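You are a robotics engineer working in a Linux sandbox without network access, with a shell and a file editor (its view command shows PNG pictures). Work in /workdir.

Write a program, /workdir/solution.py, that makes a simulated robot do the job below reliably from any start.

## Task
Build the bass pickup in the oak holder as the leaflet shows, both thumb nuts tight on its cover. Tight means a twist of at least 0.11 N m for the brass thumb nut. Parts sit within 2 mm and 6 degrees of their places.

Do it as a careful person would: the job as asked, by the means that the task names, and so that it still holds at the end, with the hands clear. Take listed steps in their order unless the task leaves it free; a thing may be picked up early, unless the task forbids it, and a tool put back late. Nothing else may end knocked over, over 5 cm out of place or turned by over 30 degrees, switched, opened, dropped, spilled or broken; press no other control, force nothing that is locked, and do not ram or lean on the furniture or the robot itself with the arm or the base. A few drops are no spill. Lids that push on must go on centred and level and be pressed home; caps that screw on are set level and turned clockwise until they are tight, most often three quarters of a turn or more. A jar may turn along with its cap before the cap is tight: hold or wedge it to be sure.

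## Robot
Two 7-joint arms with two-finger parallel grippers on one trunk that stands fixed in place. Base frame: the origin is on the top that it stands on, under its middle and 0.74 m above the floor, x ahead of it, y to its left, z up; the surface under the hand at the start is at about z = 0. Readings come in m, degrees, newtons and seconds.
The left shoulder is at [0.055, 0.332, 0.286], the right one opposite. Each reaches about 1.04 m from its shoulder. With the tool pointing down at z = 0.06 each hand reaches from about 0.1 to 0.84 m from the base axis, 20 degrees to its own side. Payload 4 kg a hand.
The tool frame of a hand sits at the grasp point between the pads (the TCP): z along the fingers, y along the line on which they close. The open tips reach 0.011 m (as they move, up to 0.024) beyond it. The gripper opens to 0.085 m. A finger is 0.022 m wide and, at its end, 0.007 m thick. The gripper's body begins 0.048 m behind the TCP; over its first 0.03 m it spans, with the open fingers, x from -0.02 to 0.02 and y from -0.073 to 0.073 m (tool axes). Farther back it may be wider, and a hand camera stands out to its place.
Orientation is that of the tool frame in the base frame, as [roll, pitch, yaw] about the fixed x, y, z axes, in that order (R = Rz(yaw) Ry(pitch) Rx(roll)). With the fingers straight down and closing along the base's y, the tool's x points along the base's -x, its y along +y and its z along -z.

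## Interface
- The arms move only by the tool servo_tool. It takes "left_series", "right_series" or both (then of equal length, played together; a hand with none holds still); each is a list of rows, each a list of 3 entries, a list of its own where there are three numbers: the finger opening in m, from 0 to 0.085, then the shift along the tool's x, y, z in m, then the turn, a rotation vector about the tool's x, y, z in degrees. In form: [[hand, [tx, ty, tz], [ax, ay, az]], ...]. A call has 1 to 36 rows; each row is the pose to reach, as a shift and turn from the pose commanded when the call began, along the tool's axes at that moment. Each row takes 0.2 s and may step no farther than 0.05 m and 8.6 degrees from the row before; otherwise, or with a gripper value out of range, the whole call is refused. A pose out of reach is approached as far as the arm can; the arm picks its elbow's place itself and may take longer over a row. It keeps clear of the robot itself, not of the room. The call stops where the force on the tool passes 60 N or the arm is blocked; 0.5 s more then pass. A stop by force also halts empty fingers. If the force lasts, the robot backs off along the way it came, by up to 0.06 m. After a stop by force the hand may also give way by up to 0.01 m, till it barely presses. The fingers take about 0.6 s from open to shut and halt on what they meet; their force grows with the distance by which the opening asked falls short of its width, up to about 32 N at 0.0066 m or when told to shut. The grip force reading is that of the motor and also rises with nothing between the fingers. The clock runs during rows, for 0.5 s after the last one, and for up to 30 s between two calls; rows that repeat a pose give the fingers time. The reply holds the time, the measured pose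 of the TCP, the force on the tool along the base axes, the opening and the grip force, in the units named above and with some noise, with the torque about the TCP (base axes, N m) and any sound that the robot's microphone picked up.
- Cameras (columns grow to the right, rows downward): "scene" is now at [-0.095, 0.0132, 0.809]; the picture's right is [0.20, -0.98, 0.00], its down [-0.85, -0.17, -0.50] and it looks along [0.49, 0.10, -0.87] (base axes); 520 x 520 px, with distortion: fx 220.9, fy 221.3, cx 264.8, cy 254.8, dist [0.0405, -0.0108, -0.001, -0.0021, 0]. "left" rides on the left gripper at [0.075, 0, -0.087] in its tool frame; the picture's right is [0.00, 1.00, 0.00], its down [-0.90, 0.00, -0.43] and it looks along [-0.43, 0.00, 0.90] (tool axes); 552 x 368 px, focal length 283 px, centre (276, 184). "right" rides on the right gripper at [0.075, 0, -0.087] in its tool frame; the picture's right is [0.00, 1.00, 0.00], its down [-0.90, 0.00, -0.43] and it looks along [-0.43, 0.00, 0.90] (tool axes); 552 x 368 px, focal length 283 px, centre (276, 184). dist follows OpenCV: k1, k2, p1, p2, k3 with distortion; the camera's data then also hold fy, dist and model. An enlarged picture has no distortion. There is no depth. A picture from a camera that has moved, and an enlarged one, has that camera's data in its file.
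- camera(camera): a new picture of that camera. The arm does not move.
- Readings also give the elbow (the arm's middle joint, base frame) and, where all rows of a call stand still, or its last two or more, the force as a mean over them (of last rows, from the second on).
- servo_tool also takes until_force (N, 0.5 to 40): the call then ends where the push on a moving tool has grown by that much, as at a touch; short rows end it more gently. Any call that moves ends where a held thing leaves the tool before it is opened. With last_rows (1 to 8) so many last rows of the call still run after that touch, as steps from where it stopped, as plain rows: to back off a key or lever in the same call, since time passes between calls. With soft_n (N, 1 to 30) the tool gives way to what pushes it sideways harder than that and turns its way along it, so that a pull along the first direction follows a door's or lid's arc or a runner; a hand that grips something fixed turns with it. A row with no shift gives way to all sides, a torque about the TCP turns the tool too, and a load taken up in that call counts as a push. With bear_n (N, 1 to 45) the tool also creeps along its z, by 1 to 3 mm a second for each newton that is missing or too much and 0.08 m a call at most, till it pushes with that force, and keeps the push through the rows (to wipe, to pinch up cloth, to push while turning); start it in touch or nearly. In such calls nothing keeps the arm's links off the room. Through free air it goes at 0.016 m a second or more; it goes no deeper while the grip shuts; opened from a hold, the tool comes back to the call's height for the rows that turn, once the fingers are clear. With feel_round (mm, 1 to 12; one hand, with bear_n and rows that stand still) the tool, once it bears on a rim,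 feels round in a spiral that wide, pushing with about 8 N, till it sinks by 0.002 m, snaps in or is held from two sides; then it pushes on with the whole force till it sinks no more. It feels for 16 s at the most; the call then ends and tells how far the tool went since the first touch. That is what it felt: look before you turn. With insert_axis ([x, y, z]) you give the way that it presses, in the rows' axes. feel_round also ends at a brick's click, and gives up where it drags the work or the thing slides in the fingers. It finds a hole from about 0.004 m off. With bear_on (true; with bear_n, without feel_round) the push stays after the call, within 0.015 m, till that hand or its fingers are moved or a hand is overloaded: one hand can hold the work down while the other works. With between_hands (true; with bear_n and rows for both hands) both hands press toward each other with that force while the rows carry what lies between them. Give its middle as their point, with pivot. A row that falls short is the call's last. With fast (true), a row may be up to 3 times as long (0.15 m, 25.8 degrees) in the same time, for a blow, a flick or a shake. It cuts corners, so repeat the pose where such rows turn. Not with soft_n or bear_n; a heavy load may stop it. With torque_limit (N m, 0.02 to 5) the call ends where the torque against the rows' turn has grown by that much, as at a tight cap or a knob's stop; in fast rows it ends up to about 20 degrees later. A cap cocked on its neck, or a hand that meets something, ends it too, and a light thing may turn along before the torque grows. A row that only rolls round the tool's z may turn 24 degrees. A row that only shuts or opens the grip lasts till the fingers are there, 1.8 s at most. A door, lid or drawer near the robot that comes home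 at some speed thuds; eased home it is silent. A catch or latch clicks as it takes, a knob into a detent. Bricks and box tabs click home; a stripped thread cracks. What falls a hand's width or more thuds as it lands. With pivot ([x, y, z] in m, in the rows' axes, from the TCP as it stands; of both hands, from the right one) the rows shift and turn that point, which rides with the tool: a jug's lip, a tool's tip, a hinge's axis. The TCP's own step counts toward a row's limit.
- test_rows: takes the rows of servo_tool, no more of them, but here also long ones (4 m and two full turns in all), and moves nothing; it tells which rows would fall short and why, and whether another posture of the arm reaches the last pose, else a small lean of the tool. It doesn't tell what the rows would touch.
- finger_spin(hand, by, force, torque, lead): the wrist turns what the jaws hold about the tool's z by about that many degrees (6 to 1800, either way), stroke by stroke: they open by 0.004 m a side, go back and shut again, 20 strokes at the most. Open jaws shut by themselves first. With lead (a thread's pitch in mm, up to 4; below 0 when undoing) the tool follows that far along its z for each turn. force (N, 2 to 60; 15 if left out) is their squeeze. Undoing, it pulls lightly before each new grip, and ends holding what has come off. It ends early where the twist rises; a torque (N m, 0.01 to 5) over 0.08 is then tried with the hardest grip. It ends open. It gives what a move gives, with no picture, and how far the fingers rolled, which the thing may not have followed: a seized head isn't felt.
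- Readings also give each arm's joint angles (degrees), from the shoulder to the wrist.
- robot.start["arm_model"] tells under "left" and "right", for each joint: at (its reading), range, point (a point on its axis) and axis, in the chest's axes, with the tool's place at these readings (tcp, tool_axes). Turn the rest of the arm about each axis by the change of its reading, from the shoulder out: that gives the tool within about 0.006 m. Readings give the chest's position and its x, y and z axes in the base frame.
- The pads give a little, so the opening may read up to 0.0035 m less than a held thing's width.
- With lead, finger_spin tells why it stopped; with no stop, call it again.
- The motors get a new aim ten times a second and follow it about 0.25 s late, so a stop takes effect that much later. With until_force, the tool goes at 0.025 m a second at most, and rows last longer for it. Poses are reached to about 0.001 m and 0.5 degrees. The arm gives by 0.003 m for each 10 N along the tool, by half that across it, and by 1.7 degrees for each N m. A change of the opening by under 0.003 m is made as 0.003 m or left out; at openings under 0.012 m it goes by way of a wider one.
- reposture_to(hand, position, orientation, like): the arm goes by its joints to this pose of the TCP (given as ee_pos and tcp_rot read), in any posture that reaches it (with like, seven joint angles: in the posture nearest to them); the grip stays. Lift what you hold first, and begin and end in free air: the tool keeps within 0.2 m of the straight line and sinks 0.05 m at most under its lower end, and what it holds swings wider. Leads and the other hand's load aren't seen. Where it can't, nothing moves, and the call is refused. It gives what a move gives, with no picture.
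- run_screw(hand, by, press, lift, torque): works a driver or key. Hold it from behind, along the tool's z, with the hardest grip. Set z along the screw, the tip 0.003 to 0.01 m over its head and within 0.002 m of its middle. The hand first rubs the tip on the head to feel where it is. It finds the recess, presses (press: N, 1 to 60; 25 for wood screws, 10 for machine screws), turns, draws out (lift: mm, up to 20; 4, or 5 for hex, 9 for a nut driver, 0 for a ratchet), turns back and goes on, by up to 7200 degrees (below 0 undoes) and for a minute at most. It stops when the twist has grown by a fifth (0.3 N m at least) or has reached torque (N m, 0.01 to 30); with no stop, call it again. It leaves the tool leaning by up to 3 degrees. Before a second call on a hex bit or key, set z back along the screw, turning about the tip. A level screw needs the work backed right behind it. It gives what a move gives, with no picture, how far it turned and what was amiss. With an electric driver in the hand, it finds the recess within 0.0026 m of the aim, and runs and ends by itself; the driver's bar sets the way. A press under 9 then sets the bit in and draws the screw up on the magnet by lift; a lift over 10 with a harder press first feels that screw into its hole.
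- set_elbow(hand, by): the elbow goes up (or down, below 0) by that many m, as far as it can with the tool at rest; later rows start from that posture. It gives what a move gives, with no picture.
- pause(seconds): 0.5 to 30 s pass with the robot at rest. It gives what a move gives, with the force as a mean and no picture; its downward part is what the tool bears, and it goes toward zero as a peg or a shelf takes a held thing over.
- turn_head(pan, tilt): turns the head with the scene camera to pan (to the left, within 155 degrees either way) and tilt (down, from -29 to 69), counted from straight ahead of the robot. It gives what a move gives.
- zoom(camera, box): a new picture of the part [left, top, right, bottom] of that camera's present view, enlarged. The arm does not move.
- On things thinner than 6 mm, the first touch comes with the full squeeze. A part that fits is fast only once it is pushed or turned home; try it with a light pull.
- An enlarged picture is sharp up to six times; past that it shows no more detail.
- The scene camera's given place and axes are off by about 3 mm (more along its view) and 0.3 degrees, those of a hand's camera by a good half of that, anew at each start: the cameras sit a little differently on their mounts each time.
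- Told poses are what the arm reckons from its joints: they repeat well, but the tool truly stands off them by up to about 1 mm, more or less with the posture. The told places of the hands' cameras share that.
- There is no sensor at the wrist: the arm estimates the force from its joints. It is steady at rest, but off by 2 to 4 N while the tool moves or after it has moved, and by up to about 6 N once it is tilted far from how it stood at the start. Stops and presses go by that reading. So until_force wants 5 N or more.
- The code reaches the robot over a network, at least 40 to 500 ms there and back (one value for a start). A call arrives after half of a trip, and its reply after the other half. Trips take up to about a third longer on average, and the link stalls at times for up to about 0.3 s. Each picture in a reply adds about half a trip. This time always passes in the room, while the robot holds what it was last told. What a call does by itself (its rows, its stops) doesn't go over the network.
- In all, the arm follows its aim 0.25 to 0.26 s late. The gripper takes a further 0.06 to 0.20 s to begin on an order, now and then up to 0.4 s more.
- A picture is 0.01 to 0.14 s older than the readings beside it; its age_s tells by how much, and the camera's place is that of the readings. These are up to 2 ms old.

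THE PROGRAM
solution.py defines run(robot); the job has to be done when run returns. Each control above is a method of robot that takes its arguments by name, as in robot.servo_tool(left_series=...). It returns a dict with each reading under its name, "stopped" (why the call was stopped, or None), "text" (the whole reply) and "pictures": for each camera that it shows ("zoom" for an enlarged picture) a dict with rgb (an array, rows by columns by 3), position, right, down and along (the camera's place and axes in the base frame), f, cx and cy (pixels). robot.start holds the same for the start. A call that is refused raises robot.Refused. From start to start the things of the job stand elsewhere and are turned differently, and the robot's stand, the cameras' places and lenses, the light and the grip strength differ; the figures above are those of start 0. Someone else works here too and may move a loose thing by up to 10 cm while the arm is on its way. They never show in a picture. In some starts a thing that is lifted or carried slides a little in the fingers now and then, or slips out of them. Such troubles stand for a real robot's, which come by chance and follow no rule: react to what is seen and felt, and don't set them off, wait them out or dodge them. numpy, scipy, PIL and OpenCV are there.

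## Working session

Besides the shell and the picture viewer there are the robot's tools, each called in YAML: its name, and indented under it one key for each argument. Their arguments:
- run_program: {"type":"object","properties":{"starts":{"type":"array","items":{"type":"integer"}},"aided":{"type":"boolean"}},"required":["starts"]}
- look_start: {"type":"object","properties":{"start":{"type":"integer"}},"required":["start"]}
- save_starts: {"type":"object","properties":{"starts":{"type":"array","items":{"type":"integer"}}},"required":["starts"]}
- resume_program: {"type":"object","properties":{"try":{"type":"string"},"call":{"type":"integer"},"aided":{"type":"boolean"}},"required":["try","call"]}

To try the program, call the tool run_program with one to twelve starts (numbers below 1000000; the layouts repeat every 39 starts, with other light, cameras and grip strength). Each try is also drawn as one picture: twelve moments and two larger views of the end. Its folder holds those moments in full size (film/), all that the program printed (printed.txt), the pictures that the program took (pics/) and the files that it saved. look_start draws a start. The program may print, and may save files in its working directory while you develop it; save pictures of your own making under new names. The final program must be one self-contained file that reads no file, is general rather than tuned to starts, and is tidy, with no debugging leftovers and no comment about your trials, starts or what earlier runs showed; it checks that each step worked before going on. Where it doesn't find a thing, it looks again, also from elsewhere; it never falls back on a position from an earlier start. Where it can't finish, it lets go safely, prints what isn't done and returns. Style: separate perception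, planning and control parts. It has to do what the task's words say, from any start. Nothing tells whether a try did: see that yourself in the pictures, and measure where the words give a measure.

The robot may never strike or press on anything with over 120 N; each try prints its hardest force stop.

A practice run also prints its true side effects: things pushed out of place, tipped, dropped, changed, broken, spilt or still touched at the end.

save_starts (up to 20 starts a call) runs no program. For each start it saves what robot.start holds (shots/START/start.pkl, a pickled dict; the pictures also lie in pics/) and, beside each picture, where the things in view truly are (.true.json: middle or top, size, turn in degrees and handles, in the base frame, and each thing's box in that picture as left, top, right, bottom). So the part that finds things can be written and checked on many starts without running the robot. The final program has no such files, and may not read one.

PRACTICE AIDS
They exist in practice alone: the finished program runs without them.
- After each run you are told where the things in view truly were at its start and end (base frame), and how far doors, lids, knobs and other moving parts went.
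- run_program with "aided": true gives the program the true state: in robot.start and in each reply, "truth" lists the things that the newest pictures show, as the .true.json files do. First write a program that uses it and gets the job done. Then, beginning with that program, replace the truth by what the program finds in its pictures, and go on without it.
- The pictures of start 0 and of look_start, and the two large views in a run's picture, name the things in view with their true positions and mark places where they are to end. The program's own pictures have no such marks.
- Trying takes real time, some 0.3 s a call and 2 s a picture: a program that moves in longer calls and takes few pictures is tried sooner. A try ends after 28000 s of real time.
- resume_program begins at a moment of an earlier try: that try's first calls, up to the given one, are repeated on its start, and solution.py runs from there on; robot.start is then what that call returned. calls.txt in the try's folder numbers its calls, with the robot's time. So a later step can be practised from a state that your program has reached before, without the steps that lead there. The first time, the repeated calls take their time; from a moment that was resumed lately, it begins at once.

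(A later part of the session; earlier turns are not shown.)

```bash
cd /workdir; cat src/40_kinematics.py src/41_planner.py
```

```text
# ======================================================================================
# Planning: kinematics, clearance and routes
# ======================================================================================


class Kinematics:
    """One arm, described standing straight up with all joints at zero."""

    def __init__(self, model, chest):
        self.limits = np.array(model['range'], float)
        self.points = apply(chest, np.multiply(model['point'], 1000))
        self.axes = unit(np.array(model['axis'])) @ chest[:3, :3].T
        tool = shift(*np.multiply(model['tcp'], 1000))
        tool[:3, :3] = Rotation.from_matrix(np.transpose(model['tool_axes'])).as_matrix()
        links = self.links(-np.array(model['at']))
        self.points, self.axes = self.joints(links)
        self.tool = links[-1] @ chest @ tool
        self.shoulder = np.r_[self.points[0, :2], self.points[1, 2]]

    def links(self, q):
        """How each link is moved from the upright arm, for joint angles (..., 7)."""
        angle = np.radians(q)[..., None, None]
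        cross = np.cross(np.eye(3), self.axes[:, None])
        spin = np.eye(3) + np.sin(angle) * cross + (1 - np.cos(angle)) * (cross @ cross)
        links = np.zeros(np.shape(q) + (4, 4))
        links[..., :3, :3] = spin
        links[..., :3, 3] = self.points - (spin @ self.points[..., None])[..., 0]
        links[..., 3, 3] = 1
        for i in range(1, 7):
            links[..., i, :, :] = links[..., i - 1, :, :] @ links[..., i, :, :]
        return links

    def joints(self, links):
        spin = links[..., :3, :3]
        return (spin @ self.points[..., None])[..., 0] + links[..., :3, 3], (spin @ self.axes[..., None])[..., 0]

    def forward(self, q):
        return self.links(q)[..., -1, :, :] @ self.tool

    def slack(self, q):
        """Degrees left to the nearest joint limit or to a stretched elbow."""
        low = self.limits[:, 0] + [0, 0, 0, 15, 0, 0, 0]
        return np.minimum(q - low, self.limits[:, 1] - q).min(-1)

    def converge(self, q, target, rounds=3):
        """The postures nearest to q (n, 7) with the tool at the target, and which of them got there."""
        for left in range(rounds, -1, -1):
            links = self.links(q)
            tool = links[:, -1] @ self.tool
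            twist = Rotation.from_matrix(target[..., :3, :3] @ tool[:, :3, :3].swapaxes(1, 2)).as_rotvec()
            error = np.c_[target[..., :3, 3] - tool[:, :3, 3], 300 * twist]
            if not left:
                return q, norm(error) < 0.5
            points, axes = self.joints(links)
            jacobian = np.concatenate([np.cross(axes, tool[:, None, :3, 3] - points), 300 * axes], 2)
            gram = jacobian.swapaxes(1, 2) @ jacobian + 4 * np.eye(6)
            q = q + np.degrees(jacobian @ np.linalg.solve(gram, error[..., None]))[..., 0]

    def postures(self, target):
        """Postures that reach the target, with the elbow at steps round its circle."""
        upper, fore = np.diff(self.points[[1, 3, 5], 2])
        span = target[:3, 3] - (self.tool[2, 3] - self.points[5, 2]) * target[:3, 2] - self.shoulder
        length = norm(span)
        if not 220 < length < upper + fore - 5:
            return np.zeros((0, 7))
        along = (upper ** 2 - fore ** 2 + length ** 2) / (2 * length)
        side = unit(np.cross([0, 0, 1], span))
        swivel = np.radians(np.arange(-60, 61, 10))[:, None]
        elbow = along * span / length + np.sqrt(upper ** 2 - along ** 2) * (
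            np.cos(swivel) * np.cross(span / length, side) + np.sin(swivel) * side)
        first, second = unit(elbow), unit(span - elbow)
        hinge = unit(np.cross(first, second))
        bend = np.degrees(np.arccos((first * second).sum(1)))

        def frames(axis):
            return np.stack([np.cross(hinge, axis), hinge, axis], 2)

        def both_ways(m):
            angles = np.degrees([np.arctan2(m[:, 1, 2], m[:, 0, 2]), np.arccos(m[:, 2, 2].clip(-1, 1)),
                                 np.arctan2(m[:, 2, 1], -m[:, 2, 0])]).T
            return angles, angles * [1, -1, 1] + [180, 0, 180]

        wrist = frames(second).swapaxes(1, 2) @ target[:3, :3] @ self.tool[:3, :3].T
        q = np.vstack([np.c_[a, bend, b] for a in both_ways(frames(first)) for b in both_ways(wrist)])
        q = wrap(q * np.sign(self.axes.sum(1)))
        q = q[self.slack(q) > 0]
        if not len(q):
            return q
        q, reached = self.converge(q, target)
        return q[reached & (self.slack(q) > JOINT_SLACK)]


DOWN = turn(x=180)
JOINT_SLACK = 3.0
REST = np.array([0.0, -20, 0, 62, 0, 30, 0])
LEVERS = np.array([800, 900, 550, 600, 320, 330, 110]) * np.pi / 180  # sweep of the arm per degree of a joint

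# Balls that wrap the arm: joints before it, height above the shoulder, offset outward, radius.
ARM_BALLS = np.array([
    (0, -255, 0, 50), (0, -205, 0, 50), (0, -155, 0, 50), (1, -110, 0, 52), (1, -60, -12, 56), (1, 0, -28, 55),
    (2, 0, 32, 55), (2, 60, 24, 54), (2, 120, 12, 52), (2, 180, 10, 52), (3, 240, 10, 54), (3, 300, 12, 54),
    (3, 360, 24, 54), (3, 421, 32, 55), (4, 421, -24, 55), (4, 480, -14, 52), (4, 540, 0, 44), (4, 590, 0, 42),
    (4, 640, 0, 42), (5, 690, 12, 42), (5, 735, 16, 44), (6, 735, -16, 44), (6, 780, -12, 42), (6, 830, 0, 40)])


class Arm:
    """What the planner knows of an arm: its shape, its posture and what it holds."""

    def __init__(self, name, model, chest):
        self.name = name
        self.kinematics = Kinematics(model, chest)
        self.side = np.sign(self.kinematics.shoulder[1])
        self.q = np.array(model['at'], float)
        self.tool = self.aim = self.kinematics.forward(self.q)
        self.gap = self.asked_gap = WIDE_OPEN
        self.held = None  # a thing, with its pose in the tool frame
        self.camera = CAMERA_MOUNT

    def balls(self, q, hand):
        """Centres (..., n, 3) and radii of the arm's balls, followed by those of the hand."""
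        links = self.kinematics.links(q)
        frames = np.concatenate([np.broadcast_to(np.eye(4), links[..., :1, :, :].shape), links], -3)
        frames = frames[..., ARM_BALLS[:, 0], :3, :]
        upright = self.kinematics.shoulder + np.c_[0 * ARM_BALLS[:, 1], self.side * ARM_BALLS[:, 2], ARM_BALLS[:, 1]]
        arm = (frames[..., :3] @ upright[..., None])[..., 0] + frames[..., 3]
        tool = links[..., -1, :, :] @ self.kinematics.tool
        placed = hand[:, :3] @ tool[..., :3, :3].swapaxes(-1, -2) + tool[..., None, :3, 3]
        return np.concatenate([arm, placed], -2), np.r_[ARM_BALLS[:, 3], hand[:, 3]]


class Space:
    """The room in which one arm, with given balls at its hand, can move while the other stands still.
    A laden hand has to stay low and point down, so that a part that slips does not fall far."""

    def __init__(self, arm, hand, solids, other, other_q, laden=False):
        self.arm, self.hand, self.solids, self.laden = arm, hand, solids, laden
        self.kinematics = arm.kinematics
        centres, radii = other.balls(other_q, hand_balls(WIDE_OPEN))
        self.other = centres[radii > 12], radii[radii > 12]
        self.moving = np.r_[ARM_BALLS[:, 0] > 1, np.ones(len(hand), bool)]
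        self.outer = np.r_[ARM_BALLS[:, 1] > 600, np.ones(len(hand), bool)]
        self.inner = np.r_[ARM_BALLS[:, 1] < 200, np.zeros(len(hand), bool)]

    def clearance(self, q):
        return self.gaps(q).min(1)

    def gaps(self, q):
        """For postures (n, 7): the room beyond the safety margins to each solid, to the arm itself,
        to the other arm and to the edge of the elbow-up postures, which are those that the robot keeps to."""
        centres, radii = self.arm.balls(q, self.hand)
        centres = centres.astype('f4')
        padded = radii * 1.15

        def between(chosen, others, other_radii):
            a = centres[:, chosen]
            squares = (a ** 2).sum(-1)[..., None] + (others ** 2).sum(-1)[..., None, :] - 2 * a @ others.swapaxes(-1, -2)
            return (np.sqrt(np.maximum(squares, 0)) - padded[chosen, None] - other_radii).min((1, 2))

        room = (distances(centres[:, self.moving], self.solids) - padded[self.moving, None]).min(1)
        own = between(self.outer, centres[:, self.inner], radii[self.inner] + 8)
        other = between(self.moving & (radii > 6), self.other[0].astype('f4'), self.other[1] + 15)
        shoulder, elbow, wrist = (centres[:, np.flatnonzero(ARM_BALLS[:, 1] == z)].mean(1) for z in (0, 421, 735))
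        line = unit(wrist - shoulder)
        outward = unit(np.cross(line, np.cross(elbow - shoulder, line)))
        upward = outward[:, 2] / np.hypot(line[:, 0], line[:, 1])
        gaps = np.c_[room, own, other, 400 * (upward - np.cos(np.radians(62))), elbow[:, 0] + 130]
        if self.laden:
            tool = self.kinematics.forward(q)
            gaps = np.c_[gaps, 200 - tool[:, 2, 3], -200 * (tool[:, 2, 2] + 0.5)]
        return gaps

    def descents(self, q, start, end):
        """Follows the straight line from start to end from the postures q, as the servo would.
        Gives the postures at the end and the least clearance and joint slack on the way."""
        steps = int(norm(end[:3, 3] - start[:3, 3]) // 30) + 1
        room, slack = self.clearance(q), self.kinematics.slack(q)
        for share in np.arange(1, steps + 1) / steps:
            q, reached = self.kinematics.converge(q, between_poses(start, end, share), 2)
            room = np.where(reached, np.minimum(room, self.clearance(q)), -np.inf)
            slack = np.minimum(slack, self.kinematics.slack(q))
        return q, room, slack

    def free(self, a, b, least):
        shares = np.linspace(0, 1, int(abs(b - a) @ LEVERS / 18) + 2)[:, None]
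        return all((self.gaps(a + part * (b - a)) >= least).all() for part in (shares[::6], shares))

    def level_route(self, a, b, least, depth=3):
        """A direct route, propped up by postures at the height of its ends wherever it would sag."""
        if self.free(a, b, least):
            return [b]
        if not depth:
            return None
        start, middle, end = self.kinematics.forward(np.array([a, (a + b) / 2, b]))
        prop = raised(middle, max(0, (start[2, 3] + end[2, 3]) / 2 - middle[2, 3]) + 12)
        (q,), (reached,) = self.kinematics.converge((a + b)[None] / 2, prop, 5)
        if not reached or self.kinematics.slack(q) < JOINT_SLACK or (self.gaps(q[None]) < least).any():
            return None
        first = self.level_route(a, q, least, depth - 1)
        second = first and self.level_route(q, b, least, depth - 1)
        return second and first + second

    def searched_route(self, a, b, least):
        """A route found by growing random trees from both ends, then shortened."""
        chance = np.random.default_rng(0)
        low, high = self.kinematics.limits.T + np.array([[20], [-8]])
        trees = [([a], [-1]), ([b], [-1])]

        def grow(tree, goal, steps):
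            nodes, parents = tree
            at = int(norm((np.array(nodes) - goal) * LEVERS).argmin())
            for _ in range(steps):
                way = goal - nodes[at]
                share = min(1.0, 250 / max(norm(way * LEVERS), 1e-6))
                if not self.free(nodes[at], nodes[at] + share * way, least):
                    break
                nodes.append(nodes[at] + share * way)
                parents.append(at)
                at = len(nodes) - 1
                if share == 1:
                    return at, True
            return at, False

        def branch(tree, at):
            return [] if at < 0 else branch(tree, tree[1][at]) + [tree[0][at]]

        for attempt in range(150 if self.laden else 1500):
            one, other = trees[attempt % 2], trees[1 - attempt % 2]
            goal = chance.normal(a + chance.random() * (b - a), chance.uniform(15, 70) / (1 + self.laden))
            if self.laden:
                tool = self.kinematics.forward(goal)
                goal = self.kinematics.converge(goal[None], shift(*tool[:2, 3], 150) @ turn(z=heading(tool)) @ DOWN)[0][0]
            tip, _ = grow(one, goal.clip(low, high), 3)
            meeting, met = grow(other, one[0][tip], 30)
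            if met:
                path = branch(one, tip) + branch(other, meeting)[-2::-1]
                return self.shortened(path[::-1] if attempt % 2 else path, least, chance)[1:]
        return None

    def shortened(self, path, least, chance):
        for _ in range(60):
            if len(path) < 3:
                break
            i, j = np.sort(chance.choice(len(path) - 1, 2, replace=False))
            a, b = (path[k] + chance.random() * (path[k + 1] - path[k]) for k in (i, j))
            if self.free(a, b, least):
                path = path[:i + 1] + [a, b] + path[j + 1:]
        kept = [0]
        while kept[-1] < len(path) - 1:
            kept.append(next(j for j in range(len(path) - 1, kept[-1], -1)
                             if j == kept[-1] + 1 or self.free(path[kept[-1]], path[j], least)))
        return [path[i] for i in kept]

    def hops(self, a, b):
        """Splits a move until the tool stays near a straight line, so that the robot takes it as it is."""
        places = self.kinematics.forward(np.linspace(a, b, 13))[:, :3, 3]
        bulge = norm(places - np.linspace(places[0], places[-1], 13)).max()
        if bulge < 130 and places[:, 2].min() > places[[0, -1], 2].min() - 30 and abs(b - a).max() < 170:
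            return [b]
        return self.hops(a, (a + b) / 2) + self.hops((a + b) / 2, b)

    def route(self, a, b):
        """Postures that lead from a to b in joint-straight hops, or None."""
        least = np.minimum(0, self.gaps(np.array([a, b])).min(0) - 0.5)
        path = self.level_route(a, b, least) or self.searched_route(a, b, least)
        return path and [q for start, end in zip([a] + path, path) for q in self.hops(start, end)]
# ======================================================================================
# Planning: grasps, places and viewpoints
# ======================================================================================

CLUTTER_TOP = 60.0  # nothing in the work area is taller than this
HOVER = 72.0  # the height of the lowest point of the hand and its load between moves
GRIP_HEIGHT = {PLATE: 0.6, MAGNET: 3.0, COIL: 7.5, POLE: 11.0, COVER: 9.0, NUT: 4.0}  # fingertips over the underside
CARRY_WEIGHTS = np.array([1, 1, 1, 1, 0.7, 0.7, 0.3])  # how much each joint counts in the length of a carry
RELEASE = 4.0  # how much wider than a part the fingers open to let it go


@dataclass
class Move:
    """A tool pose to which an arm comes straight down, from the posture q, with its fingers so far apart."""
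    tool: np.ndarray
    gap: float
    cost: float
    held: Thing = None  # the part in the tool frame, when the fingers are shut
    laden: bool = False  # whether the hand comes with the part or for it
    hover: float = HOVER
    arm: Arm = None
    q: np.ndarray = None


def wrapped(gap, held=None):
    """The balls round the hand and what it holds."""
    if held is None:
        return hand_balls(gap)
    corners = held.corners()
    return np.vstack([hand_balls(gap), np.c_[np.vstack([corners, (corners[:4] + corners[4:]) / 2]), np.zeros(12)]])


def lowest(tool, balls):
    return (apply(tool, balls[:, :3])[:, 2] - balls[:, 3]).min()


def hand_room(tools, gap, solids, heights=(0, 6, 14, 26, 44)):
    """The least distance between the hand and the solids on the way down to each of the tool poses."""
    balls, tools = hand_balls(gap), np.array(tools)
    near = np.flatnonzero(distances(tools[:, :3, 3], solids).min(0) < 230)
    if not len(near):
        return np.full(len(tools), 99.0)
    centres = balls[:, :3] @ tools[:, :3, :3].swapaxes(1, 2) + tools[:, None, :3, 3]
    return np.min([(distances(centres + [0, 0, height], [solids[i] for i in near]).min(2) - 1.1 * balls[:, 3]).min(1)
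                   for height in heights], 0)


def spins(shape):
    return range(0, 360, 15 if shape.round else 180)


def grasp_poses(thing):
    """Tool poses that take the thing across its width, each with a cost and the thing as it is then held."""
    shape = thing.shape
    lying = thing.pose[2, 2] < 0.8 and shape.round
    level_spin = np.degrees(np.arctan2(thing.pose[2, 1], thing.pose[2, 0]))
    for spin in (level_spin, level_spin + 180) if lying else spins(shape):
        frame = thing.pose @ turn(z=spin)
        level = turn(z=heading(frame @ turn(z=90)) - 90)
        for tilt in (-55, -45, -35, 0, 35, 45, 55) if lying else (0, -10, 10, -20, 20, -30, 30, -42, 42):
            sine, cosine = np.sin(np.radians(abs(tilt))), np.cos(np.radians(tilt))
            if lying:  # a corner of the pad goes to the end that will be the top
                offsets, height = [np.sign(tilt) * (11 * cosine - shape.height / 2)], 0.7 + 11 * sine - shape.width / 2
                cost = abs(tilt - 45) / 12 if tilt else 15
            else:
                offsets = [0] if shape.round else about(0.38 * min(shape.length, 104), 8)
                height = max(GRIP_HEIGHT[shape], 0.6 + 11 * sine) - shape.height / 2
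                cost = abs(tilt) / 5
            for offset in offsets:
                tip = thing.middle + offset * (level if lying else frame)[:3, 0] + [0, 0, height]
                tool = shift(*tip) @ level @ DOWN @ turn(y=tilt) @ shift(z=-finger_reach(shape.width))
                held = Thing(shape, inverse(tool) @ frame)
                if held.pose[2, 2] > 0:
                    held.pose = held.pose @ shift(z=shape.height) @ turn(y=180)
                yield tool, cost + (0 if lying else abs(offset) / 8), held


class Planner:
    def __init__(self, arms):
        self.arms = arms
        self.bench = None

    def other(self, arm):
        return self.arms[1 - self.arms.index(arm)]

    def fixtures(self, arm):
        if self.bench:
            return self.bench.fixtures
        centres, radii = arm.balls(arm.q, hand_balls(arm.gap))  # the bench has not been seen yet
        left = max(440, (centres[:, 1] + radii).max() + 10)
        return HEAD_POST + ROOM + [layer(100), block((-FAR, FAR), (left, FAR), (-FAR, FAR))] + [
            block((x, FAR), (-FAR, FAR), (-FAR, top)) for x, top in ((130, 210), (470, 290), (640, FAR))]

    def route(self, arm, q):
        other = self.other(arm)
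        solids = self.fixtures(arm) + [layer(CLUTTER_TOP)]
        return Space(arm, wrapped(arm.gap, arm.held), solids, other, other.q, bool(arm.held)).route(arm.q, q)

    def postures(self, arm, move):
        """The postures from which an arm can make a move, and their costs. The other arm is taken to be at rest."""
        above = raised(move.tool, max(0, move.hover - lowest(move.tool, wrapped(min(move.gap, 30), move.held))))
        present, reached = arm.kinematics.converge(arm.q[None], above)
        q = np.vstack([arm.kinematics.postures(above), present[reached & (abs(present - arm.q).max() < 20)]])
        if len(q):
            balls = wrapped(move.held.shape.width, move.held) if move.laden else wrapped(WIDE_OPEN)
            q = q[Space(arm, balls, self.bench.fixtures + [layer(CLUTTER_TOP - 8)], self.other(arm), REST).clearance(q) > 0]
        if not len(q):
            return q, np.zeros(0)
        balls = hand_balls(move.gap)
        space = Space(arm, balls[balls[:, 3] > 12], self.bench.fixtures + [layer(0)], self.other(arm), REST)
        _, room, slack = space.descents(q, above, move.tool)
        costs = (move.cost + np.maximum(0, 25 - room) / 5 + np.maximum(0, 20 - slack) / 5
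                 + np.maximum(0, 10 - abs(q[:, [1, 5]])).sum(1) / 8)
        able = (room > 0) & (slack > JOINT_SLACK)
        return q[able], costs[able]

    def options(self, arm, moves, onward=None):
        """The moves that the arm can make, each in its best posture, the more promising ones first.
        With onward, a function that gives the postures and costs of the move to follow, these count too."""
        for move in sorted(moves, key=lambda move: move.cost + angle_between(arm.tool, move.tool) / 90):
            later, later_costs = onward(move) if onward else (arm.q[None], np.zeros(1))
            q, costs = self.postures(arm, move) if len(later) else ([], None)
            if len(q):
                carry = norm((q[:, None] - later) * CARRY_WEIGHTS)
                if onward or move.laden:
                    costs = costs + np.where(carry < 150, carry / 45 + later_costs, np.inf).min(1)
                costs = costs + norm(q - arm.q) / 90
                if costs.min() < np.inf:
                    yield replace(move, cost=costs.min(), arm=arm, q=q[costs.argmin()])

    def best(self, arm, moves, onward=None):
        """The cheapest of the first few moves that the arm can make."""
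        options = sorted(itertools.islice(self.options(arm, moves, onward), 4), key=lambda move: move.cost)
        return next((move for move in options if not move.laden or self.route(arm, move.q)), None)

    def grasps(self, thing):
        """The grasps of a loose thing that leave room for the hand."""
        tools, costs, helds = zip(*grasp_poses(thing))
        others = solids_of(other for other in self.bench.things if other is not thing) + self.bench.fixtures
        shut = hand_room(tools, thing.shape.width, others, [0])
        gaps = thing.shape.width + np.array([16, 9, 5])
        rooms = np.array([np.minimum(shut, hand_room(tools, gap, others + thing.solids)) for gap in gaps])
        penalties = np.where(rooms > 0.3, np.maximum(0, 4 - rooms) * 1.5 + [[0], [1], [3]], np.inf)
        return [Move(tool, gaps[k], cost + penalty, held)
                for tool, cost, held, k, penalty in zip(tools, costs, helds, penalties.argmin(0), penalties.min(0))
                if penalty < np.inf]

    def release_height(self, tool, seat):
        """How far above this tool pose the fingers have to stay to be clear of the pickup."""
        heights = np.arange(0, 16, 0.5)
        solids = solids_of(self.bench.built)
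        room = hand_room([raised(tool, height) for height in heights], seat.shape.width + 1, solids, [0])
        return heights[room < -0.5].max(initial=-0.5) + 0.5

    def placings(self, held, seat):
        """The moves that bring a part, as it is held, to its seat."""
        lean = np.degrees(np.arccos(np.clip(-held.pose[2, 2], -1, 1)))
        if lean > (4 if seat.shape is NUT else 22):
            return []
        tools = [self.bench.target(seat) @ turn(z=spin) @ inverse(held.pose) for spin in range(0, 360, 180)]
        others = solids_of(self.bench.loose + [self.bench.pole_block])
        return [Move(tool, seat.shape.width + RELEASE, lean / 4, held, True) for tool in tools
                if self.release_height(tool, seat) <= seat.drop 
                and hand_room([tool], seat.shape.width + RELEASE, others)[0] > 0]

    def seating(self, held, seat, tool):
        """Of the two tool poses that bring a held part to its seat, the one nearer to that given."""
        tools = [self.bench.target(seat) @ turn(z=spin) @ inverse(held.pose) for spin in (0, 180)]
        return min(tools, key=lambda other: angle_between(tool, other))

    def onward(self, arm, seat):
        """A function that gives, for a grasp, the postures in which the arm easily seats the part, and their costs."""
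        known = {}

        def postures(grasp):
            key = (grasp.held.pose.round() + 0.0).tobytes()
            if key not in known:
                found = [self.postures(arm, move) for move in self.placings(grasp.held, seat)]
                q, costs = (np.concatenate(part) for part in zip((np.zeros((0, 7)), []), *found))
                known[key] = q[costs < 7.5], costs[costs < 7.5]
            return known[key]
        return postures

    def fetching(self, things, seat, arms):
        """The thing to take next and its grasp: if possible, one with which it can go straight to its seat."""
        grasps = [(thing, self.grasps(thing)) for thing in things if not self.burden(thing)]
        grasps.sort(key=lambda pair: min((move.cost for move in pair[1]), default=0) // 2 * 1000 + apart(pair[0].pose, self.bench.frame))
        for direct in (True, False) if seat else (False,):
            choices = []
            for change, arm in enumerate(arms):
                onward = self.onward(arm, seat) if direct else None
                for thing, moves in grasps:
                    move = self.best(arm, moves, onward)
                    if move and move.cost < 6:
                        return thing, move
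                    choices += [(move.cost + 3 * change, thing, move)] if move else []
            if choices:
                return min(choices, key=lambda choice: choice[0])[1:]
        return None, None

    def burden(self, thing):
        """The loose things that rest on this one."""
        return [other for other in self.bench.loose if other is not thing and other.corners()[:, 2].min() > thing.pose[2, 3] + 2.5
                and distances(other.middle * [1, 1, 0] + [0, 0, thing.pose[2, 3] + 2], thing.solids).min() < 1]

    def neighbours(self, thing):
        """The loose things that may be in the way of taking this one, nearest first."""
        gaps = {other: distances(other.corners(), thing.solids).min() for other in self.bench.loose if other is not thing}
        return self.burden(thing) or sorted((other for other in gaps if gaps[other] < 35), key=gaps.get)

    def setting_down(self, arm):
        """A move that leaves the held part, upright if it can be, where either hand takes it with ease."""
        bench, held = self.bench, arm.held
        spots = bench.cells[bench.doubt < 0.3] * [1, 1, 0]
        room = distances(spots + [0, 0, 2], solids_of(bench.things)).min(1) - held.shape.length / 2
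        open_air = distances(spots + [0, 0, 50], bench.fixtures).min(1)
        spans = np.array([norm(spots[:, :2] - a.kinematics.shoulder[:2]) for a in self.arms])
        builders = [[265 < norm(bench.frame[:2, 3] - a.kinematics.shoulder[:2]) < 650] for a in self.arms]
        handy = (builders & (spans > 280) & (spans < 660)).any(0)
        costs = (norm(spots - arm.tool[:3, 3]) / 150 + np.maximum(0, 30 - room) / 4 + np.maximum(0, 130 - open_air) / 12
                 + 20 * ~handy + np.maximum(0, abs(spans[self.arms.index(arm)] - 480) - 170) / 25)
        costs[(room < 4) | (open_air < held.shape.length / 2 + 15)] = np.inf
        for attitude in attitudes(held.shape):
            for k in np.argsort(costs)[:min(12, np.isfinite(costs).sum())]:
                tools = [shift(*spots[k]) @ turn(z=spin) @ attitude @ inverse(held.pose) for spin in range(0, 360, 30)]
                tools = [raised(tool, max(0, 0.3 - lowest(tool, hand_balls(held.shape.width)))) for tool in tools if tool[2, 2] < -0.5]
                rooms = hand_room(tools, held.shape.width + 12, solids_of(bench.things)) if tools else []
                chosen = self.best(arm, [Move(tool, held.shape.width + 12, 0, held, True) for tool, room in zip(tools, rooms) if room > 3])
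                if chosen:
                    return chosen
        return None

    def viewpoint(self, point, distance, arms, azimuths=range(0, 360, 30), slants=(-15, 10, -38, 35)):
        """A move that puts a hand's camera at a distance from a point on the bench, with a clear line of sight."""
        for arm in arms:
            cameras = [(shift(*point) @ turn(z=azimuth) @ DOWN @ turn(y=slant) @ turn(z=90) @ shift(z=-distance), abs(slant + 15) / 12)
                       for azimuth in azimuths for slant in slants]
            moves = [Move(camera @ turn(x=-8) @ inverse(CAMERA_MOUNT), WIDE_OPEN, cost, hover=0) for camera, cost in cameras
                     if distances(np.linspace(camera[:3, 3], point, 12)[:-1], self.bench.fixtures).min() > 5]
            chosen = self.best(arm, moves)
            if chosen:
                return chosen
        return None
```

```bash
cd /workdir; cat src/50_control.py src/60_job.py
```

```text
# ======================================================================================
# Control: the calls to the robot
# ======================================================================================

TOUCH = 7.0  # newtons at which a guarded move ends


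class Setback(Exception):
    """A step did not work out; the message tells which."""


class Failure(Exception):
    """The job cannot be finished; the message tells why."""


class Rig:
    def __init__(self, robot):
        self.robot, start = robot, robot.start
        chest = shift(*np.multiply(start['chest position'], 1000))
        chest[:3, :3] = np.transpose(start['chest axes'])
        self.arms = [Arm(name, start['arm_model'][name], chest) for name in ('right', 'left')]
        self.lenses = start['pictures']
        self.read(start)
        for arm in self.arms:
            arm.aim = arm.tool

    def read(self, reply):
        for arm in self.arms:
            arm.q = np.array(reply[f'{arm.name}_joint angles'], float)
            arm.gap = 1000 * reply[f'{arm.name}_finger_gap']
            arm.tool = shift(*np.multiply(reply[f'{arm.name}_ee_pos'], 1000))
            arm.tool[:3, :3] = Rotation.from_euler('xyz', reply[f'{arm.name}_tcp_rot'], degrees=True).as_matrix()

    def call(self, control, **arguments):
        try:
            return getattr(self.robot, control)(**arguments)
        except self.robot.Refused as refusal:
            raise Setback(f'{control} was refused: {refusal}') from None

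    def act(self, arm, goal, control, **arguments):
        """Makes a call that moves an arm toward a goal, and keeps track of the pose that it is told to hold."""
        reply = self.call(control, **arguments)
        self.read(reply)
        arrived = goal is not None and not reply['stopped'] and norm(arm.tool[:3, 3] - goal[:3, 3]) < 4
        arm.aim = goal if arrived else arm.tool
        return reply

    def hop(self, arm, q):
        """Goes to a posture by the joints; if that is refused, the servo takes the tool along the same path."""
        goal = arm.kinematics.forward(q)
        angles = Rotation.from_matrix(goal[:3, :3]).as_euler('xyz', degrees=True)
        try:
            stopped = self.act(arm, goal, 'reposture_to', hand=arm.name, position=(goal[:3, 3] / 1000).tolist(),
                               orientation=angles.tolist(), like=q.tolist())['stopped']
        except Setback:
            path = np.linspace(arm.q, q, int(abs(q - arm.q).max() / 15) + 2)[1:]
            stopped = any(self.move(arm, pose) for pose in arm.kinematics.forward(path))
        if stopped:
            raise Setback(f'the {arm.name} arm was stopped on its way')

    def move(self, arm, goal, stride=15.0, wait=0, **options):
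        """Moves the tool along a straight line; tells whether it was stopped on the way."""
        way = inverse(arm.aim) @ goal
        offset, twist = way[:3, 3], rotation_vector(way)
        count = int(min(36 - wait, max(norm(offset) / stride, norm(twist) / 6) + 1))
        rows = [[arm.asked_gap / 1000, (share * offset / 1000).tolist(), (share * twist).tolist()]
                for share in np.arange(1, count + 1) / count]
        options[f'{arm.name}_series'] = rows + rows[-1:] * wait
        return bool(self.act(arm, goal, 'servo_tool', **options)['stopped'])

    def lower(self, arm, goal, force=TOUCH, stride=4.0):
        """Moves until the goal or a touch; gives the height above the goal at which the tool ends."""
        self.move(arm, goal, stride, until_force=force)
        return arm.tool[2, 3] - goal[2, 3]

    @staticmethod
    def trimmed(arm, goal):
        """The goal, offset by the level distance by which the tool now lags behind its aim."""
        return shift(*(arm.aim - arm.tool)[:2, 3].clip(-1.5, 1.5)) @ goal

    def set_fingers(self, arm, gap):
        arm.asked_gap = float(min(gap, WIDE_OPEN))
        self.move(arm, arm.aim, wait=1)

    def spin(self, arm, angle, torque, lead):
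        """Screws in what the fingers hold; tells whether the twist reached the torque."""
        reply = self.act(arm, None, 'finger_spin', hand=arm.name, by=angle, force=15, torque=torque, lead=lead)
        arm.asked_gap = min(arm.gap, WIDE_OPEN)
        return 'torque asked' in reply['text']

    def zoom(self, camera, pose, points):
        """An enlarged picture that takes in the points."""
        lens = self.lenses[camera]
        size = np.array(lens['rgb'].shape[1::-1], float)
        local = apply(inverse(pose), points)
        uv = ([lens['cx'], lens['cy']] + lens['f'] * local[:, :2] / np.maximum(local[:, 2:], 1)).clip(0, size)
        half = size / 2 * np.clip((np.ptp(uv, axis=0) / size).max() + 0.02, 1 / 6, 1)
        centre = ((uv.min(0) + uv.max(0)) / 2).clip(half, size - half)
        return self.call('zoom', camera=camera, box=np.r_[centre - half, centre + half].tolist())['pictures']['zoom']

    def overlook(self, points):
        """A view of the points from the head."""
        picture = self.zoom('scene', camera_pose(self.lenses['scene']), points)
        return self.masked(View(picture, camera_pose(picture)))

    def look(self, arm, points):
        """A view of the points from a hand; the place of its camera also gives that of the tool."""
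        picture = self.zoom(arm.name, arm.tool @ arm.camera, points)
        arm.tool = camera_pose(picture) @ inverse(CAMERA_MOUNT)
        return self.masked(View(picture, arm.tool @ arm.camera))

    def finger_view(self, arm):
        """A view of the hand's own fingers, in the tool frame."""
        points = np.vstack([pad.corners() for pad in finger_pads(arm.gap + 16)])
        return View(self.zoom(arm.name, CAMERA_MOUNT, points), CAMERA_MOUNT)

    def masked(self, view):
        for arm in self.arms:
            hand = hand_balls(arm.gap)
            centres, radii = arm.balls(arm.q, hand)
            centres[-len(hand):] = apply(arm.tool, hand[:, :3])
            view.mask_balls(centres, np.where(radii > 35, 1.2 * radii, radii))
            if norm(arm.tool[:3, 3] - view.eye) < 150:
                view.usable &= view.beside([pad.moved(arm.tool) for pad in finger_pads(arm.gap)])
        return view


# ======================================================================================
# The job
# ======================================================================================

TIGHT = 0.15  # newton metres to which the nuts are turned; the task asks for 0.11 at least
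PITCH = 0.7  # of the studs' thread
ATTEMPTS = 14  # for each part


class Job:
    def __init__(self, robot):
        self.rig = Rig(robot)
        self.planner = Planner(self.rig.arms)
        self.arm = self.rig.arms[0]  # the one at work; the other waits at rest
        self.bench = None
        self.tight = set()

    @property
    def arms(self):
        return [self.arm, self.planner.other(self.arm)]

    # Getting about

    def check_grip(self):
        arm = self.arm
        if arm.held and abs(arm.gap - arm.held.shape.width) > 3.5:
            name, arm.held = arm.held.shape.name, None
            self.bench.suspect(arm.tool[:3, 3])
            raise Setback(f'the {name} is not in the fingers')

    def rise(self):
        """Takes the hand straight up out of the clutter; an empty one then opens wide, to clear its view."""
        arm = self.arm
        missing = HOVER - lowest(arm.aim, wrapped(min(arm.gap, 30), arm.held))
        if missing > 5:
            self.rig.move(arm, raised(arm.aim, missing), stride=10)
        self.check_grip()
        if not arm.held and arm.asked_gap < WIDE_OPEN:
            self.rig.set_fingers(arm, WIDE_OPEN)

    def travel(self, arm, q):
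        if arm is not self.arm:
            self.travel(self.arm, REST)
            self.arm = arm
        for _ in range(4):
            if abs(arm.q - q).max() < 1:
                return
            for posture in self.planner.route(arm, q) or ():
                self.rig.hop(arm, posture)
                self.check_grip()
                if abs(arm.q - posture).max() > 12:
                    break
            else:
                if norm(arm.tool[:3, 3] - arm.kinematics.forward(q)[:3, 3]) < 5:
                    return
        raise Setback(f'the {arm.name} arm has no way to its next place')

    def over(self, move):
        """Whether the arm is near enough to the top of a move to go on without changing its posture."""
        return move.arm is self.arm and abs(move.q - self.arm.q).max() < 25 and apart(
            self.arm.tool, move.tool) < 15 and angle_between(self.arm.tool, move.tool) < 8

    def line_up(self, move):
        self.rig.move(self.arm, raised(move.tool, self.arm.aim[2, 3] - move.tool[2, 3]), stride=8)

    # Looking

    def get_ready(self):
        """Takes both arms out of the way and finds how their cameras sit."""
        for arm in self.rig.arms[::-1]:
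            self.arm = arm
            self.travel(arm, REST)
            self.rig.set_fingers(arm, WIDE_OPEN)
            for _ in range(3):
                camera, support = locate_camera(self.rig.finger_view(arm), arm.gap)
                if support > SURE:
                    arm.camera = camera
                    break
            else:
                raise Setback(f'the {arm.name} camera does not show the fingers')

    def find_holder(self):
        for ys in ((-100, 750), (-100, 350), (100, 550), (300, 750), (-500, 0), (-750, -300)):
            seen = find(self.rig.overlook(grid((150, 470), ys)), HOLDER, lambda points: abs(points[:, 0] - 330) < 220)
            for holder in sorted(seen, key=lambda thing: -thing.support):
                holder = settle(self.rig.overlook(holder.corners(30)), holder, 6, 3)
                if holder.support > SURE:
                    return holder
        raise Setback('the holder is not to be seen')

    def survey(self):
        """Maps the work place from the head, then puts the map right by a close look at the holder."""
        bench = self.bench = self.planner.bench = Bench(self.find_holder())
        bench.leaflet = settle(self.rig.overlook(bench.leaflet.corners(40)), bench.leaflet, 40, 6)
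        bench.pole_block = settle(self.rig.overlook(bench.pole_block.corners(40)), bench.pole_block, 30, 8)
        for x, y, _ in grid((-200, 0, 200), (-240, 0, 240)):
            bench.observe(self.rig.overlook(apply(bench.axes, grid((x - 135, x + 135), (y - 150, y + 150), (0, 20)))))
        for distance in (250, 210, 300):
            before = bench.frame
            if bench.register(self.look_at(bench.frame[:3, 3], distance), reach=16):
                return bench.follow(before)
        raise Setback('the holder cannot be measured')

    def look_from(self, point, distance, points, **directions):
        move = self.planner.viewpoint(point, distance, self.arms, **directions)
        if not move:
            raise Setback('a place is out of sight of the hands')
        self.travel(move.arm, move.q)
        return self.rig.look(self.arm, points)

    def look_at(self, point, distance=250):
        return self.look_from(point, distance, point + grid((-110, 110), (-110, 110)))

    def search(self, shape):
        """The loose parts of a shape; if none is known, the hand looks for one, in the likeliest places first."""
        for _ in range(40):
            things = [thing for thing in self.bench.loose if thing.shape is shape]
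            if things:
                return things
            with contextlib.suppress(Setback):
                self.bench.observe(self.look_at(self.bench.likeliest()))
        raise Failure(f'no {shape.name} is to be found')

    # Handling

    def approach(self, things, seat):
        """Goes to a part, and gives it with its grasp once a close look has borne them out."""
        thing, move = self.planner.fetching(things, seat, self.arms)
        if not move:
            thing, move = self.planner.fetching([other for thing in things for other in self.planner.neighbours(thing)], None, self.arms)
            seat = None
        if not move:
            self.bench.observe(self.look_at(random.choice(things).middle))
        for _ in range(3):
            if not move:
                break
            self.travel(move.arm, move.q)
            self.bench.observe(self.rig.look(self.arm, thing.corners(35)))
            if thing not in self.bench.loose:
                raise Setback(f'the {thing.shape.name} has gone from its place')
            move = self.planner.fetching([thing], seat, self.arms)[1]
            if move and self.over(move):
                return thing, move
        raise Setback(f'the {things[0].shape.name} cannot be got at')

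    def pick(self, thing, move):
        arm, rig = self.arm, self.rig
        arm.asked_gap = move.gap
        self.line_up(move)
        if rig.lower(arm, move.tool) > 2:
            raise Setback(f'the fingers met something on the way to the {thing.shape.name}')
        rig.set_fingers(arm, 0)
        self.bench.loose.remove(thing)
        arm.held = move.held
        self.rise()

    def let_go(self, gap):
        self.rig.set_fingers(self.arm, gap)
        thing, self.arm.held = self.arm.held.moved(self.arm.tool), None
        self.rise()
        return thing

    def set_down(self):
        """Leaves the held part on a free spot, to be taken afresh."""
        arm = self.arm
        move = self.planner.setting_down(arm)
        if not move:
            raise Setback(f'there is no room to set the {arm.held.shape.name} down')
        self.travel(arm, move.q)
        self.rig.lower(arm, raised(move.tool, -2))
        self.check_grip()
        self.bench.loose.append(self.let_go(move.gap))

    def aim(self, seat):
        """Measures the held part and the pickup in one picture."""
        arm, bench = self.arm, self.bench
        view = self.rig.look(arm, np.vstack([Thing(seat.shape, bench.target(seat)).corners(25), arm.held.moved(arm.tool).corners(5)]))
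        arm.held = measure_held(view, arm.tool, arm.held)
        view.usable &= view.beside(arm.held.moved(arm.tool).solids)
        if bench.register(view) and seat.host.host:
            bench.remeasure(view, seat.host)

    def bring(self, seat):
        """Takes the held part to above its seat; gives the move into it, or None if this grip has none."""
        arm = self.arm
        for visit in range(4):
            move = self.planner.best(arm, self.planner.placings(arm.held, seat))
            if not move or visit and self.over(move):
                return move
            self.travel(arm, move.q)
            self.aim(seat)
        return None

    def insert(self, seat, move):
        """Lowers the held part into its seat and lets it go."""
        arm, rig = self.arm, self.rig
        self.line_up(move)
        for nudge in ((0, 0), (0, 0), (0.7, 0), (-0.7, 0), (0, 0.7), (0, -0.7)):
            goal = self.planner.seating(arm.held, seat, arm.tool) @ shift(*nudge)
            stop = self.planner.release_height(goal, seat)
            rig.lower(arm, raised(goal, seat.entry + 3), stride=8)
            height = stop - 1 + rig.lower(arm, rig.trimmed(arm, raised(goal, stop - 1)))
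            self.check_grip()
            if height < max(stop, seat.drop) + 1.2:
                return
            rig.move(arm, raised(arm.aim, max(4, seat.entry + 5 - height)), stride=6)
            self.aim(seat)
        raise Setback(f'the {seat.name} does not go in')

    def confirm(self, seat):
        """A part counts as seated only once it is seen to be. A long one needs a view from the side for that."""
        bench = self.bench
        part = Thing(seat.shape, bench.target(seat))
        for swerve in (None, 20) if seat.shape.round else (0, 25):
            if swerve is None:
                view = self.rig.look(self.arm, part.corners(25))
            else:
                azimuths = heading(bench.frame) + swerve + np.array([90, -90])
                view = self.look_from(part.middle, 190, part.corners(15), azimuths=azimuths, slants=(-38, 35, -28))
            bench.register(view)
            seen, seated = bench.inspect(view, seat)
            if seated:
                return bench.accept(view, seat)
        if seen.support > SURE:
            bench.loose.append(seen)
        bench.suspect(part.middle)
        raise Setback(f'the {seat.name} does not sit right')

    def tighten(self, seat):
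        arm, rig = self.arm, self.rig
        for _ in range(10):
            if rig.spin(arm, 1800, TIGHT, PITCH):
                self.tight.add(seat)
                return
        raise Setback(f'the {seat.name} does not come tight')

    def attempt(self, seat):
        """One try at a seat. It may instead end with a part set down, where it is easier to take."""
        self.rise()
        if not self.arm.held:
            self.pick(*self.approach(self.search(seat.shape), seat))
        move = self.arm.held.shape is seat.shape and self.bring(seat)
        if not move:
            return self.set_down()
        self.insert(seat, move)
        if seat.shape is NUT:
            self.tighten(seat)
        self.let_go(move.gap + 4 * (seat.shape is NUT))
        self.confirm(seat)

    def build(self):
        for seat in self.bench.seats[1:]:
            last = None
            for _ in range(ATTEMPTS):
                try:
                    self.attempt(seat)
                except Setback as setback:
                    last = setback
                if seat.pose is not None:
                    break
            else:
                raise Failure(f'the {seat.name} could not be put in: {last}')

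    def finish(self):
        """Lets go safely and takes the hand away."""
        with contextlib.suppress(Setback):
            if self.bench:
                self.rise()
            if self.arm.held:
                self.set_down()
            self.travel(self.arm, REST)

    def undone(self):
        seats = self.bench.seats if self.bench else leaflet_steps()
        return [seat.name for seat in seats if seat.pose is None or seat.shape is NUT and seat not in self.tight]


def run(robot):
    job = Job(robot)
    try:
        job.get_ready()
        job.survey()
        job.build()
    except (Setback, Failure) as reason:
        print(f'Giving up: {reason}.')
    job.finish()
    undone = job.undone()
    print(f'Not done: {", ".join(undone)}.' if undone else 'The pickup is built and both thumb nuts are tight.')
```

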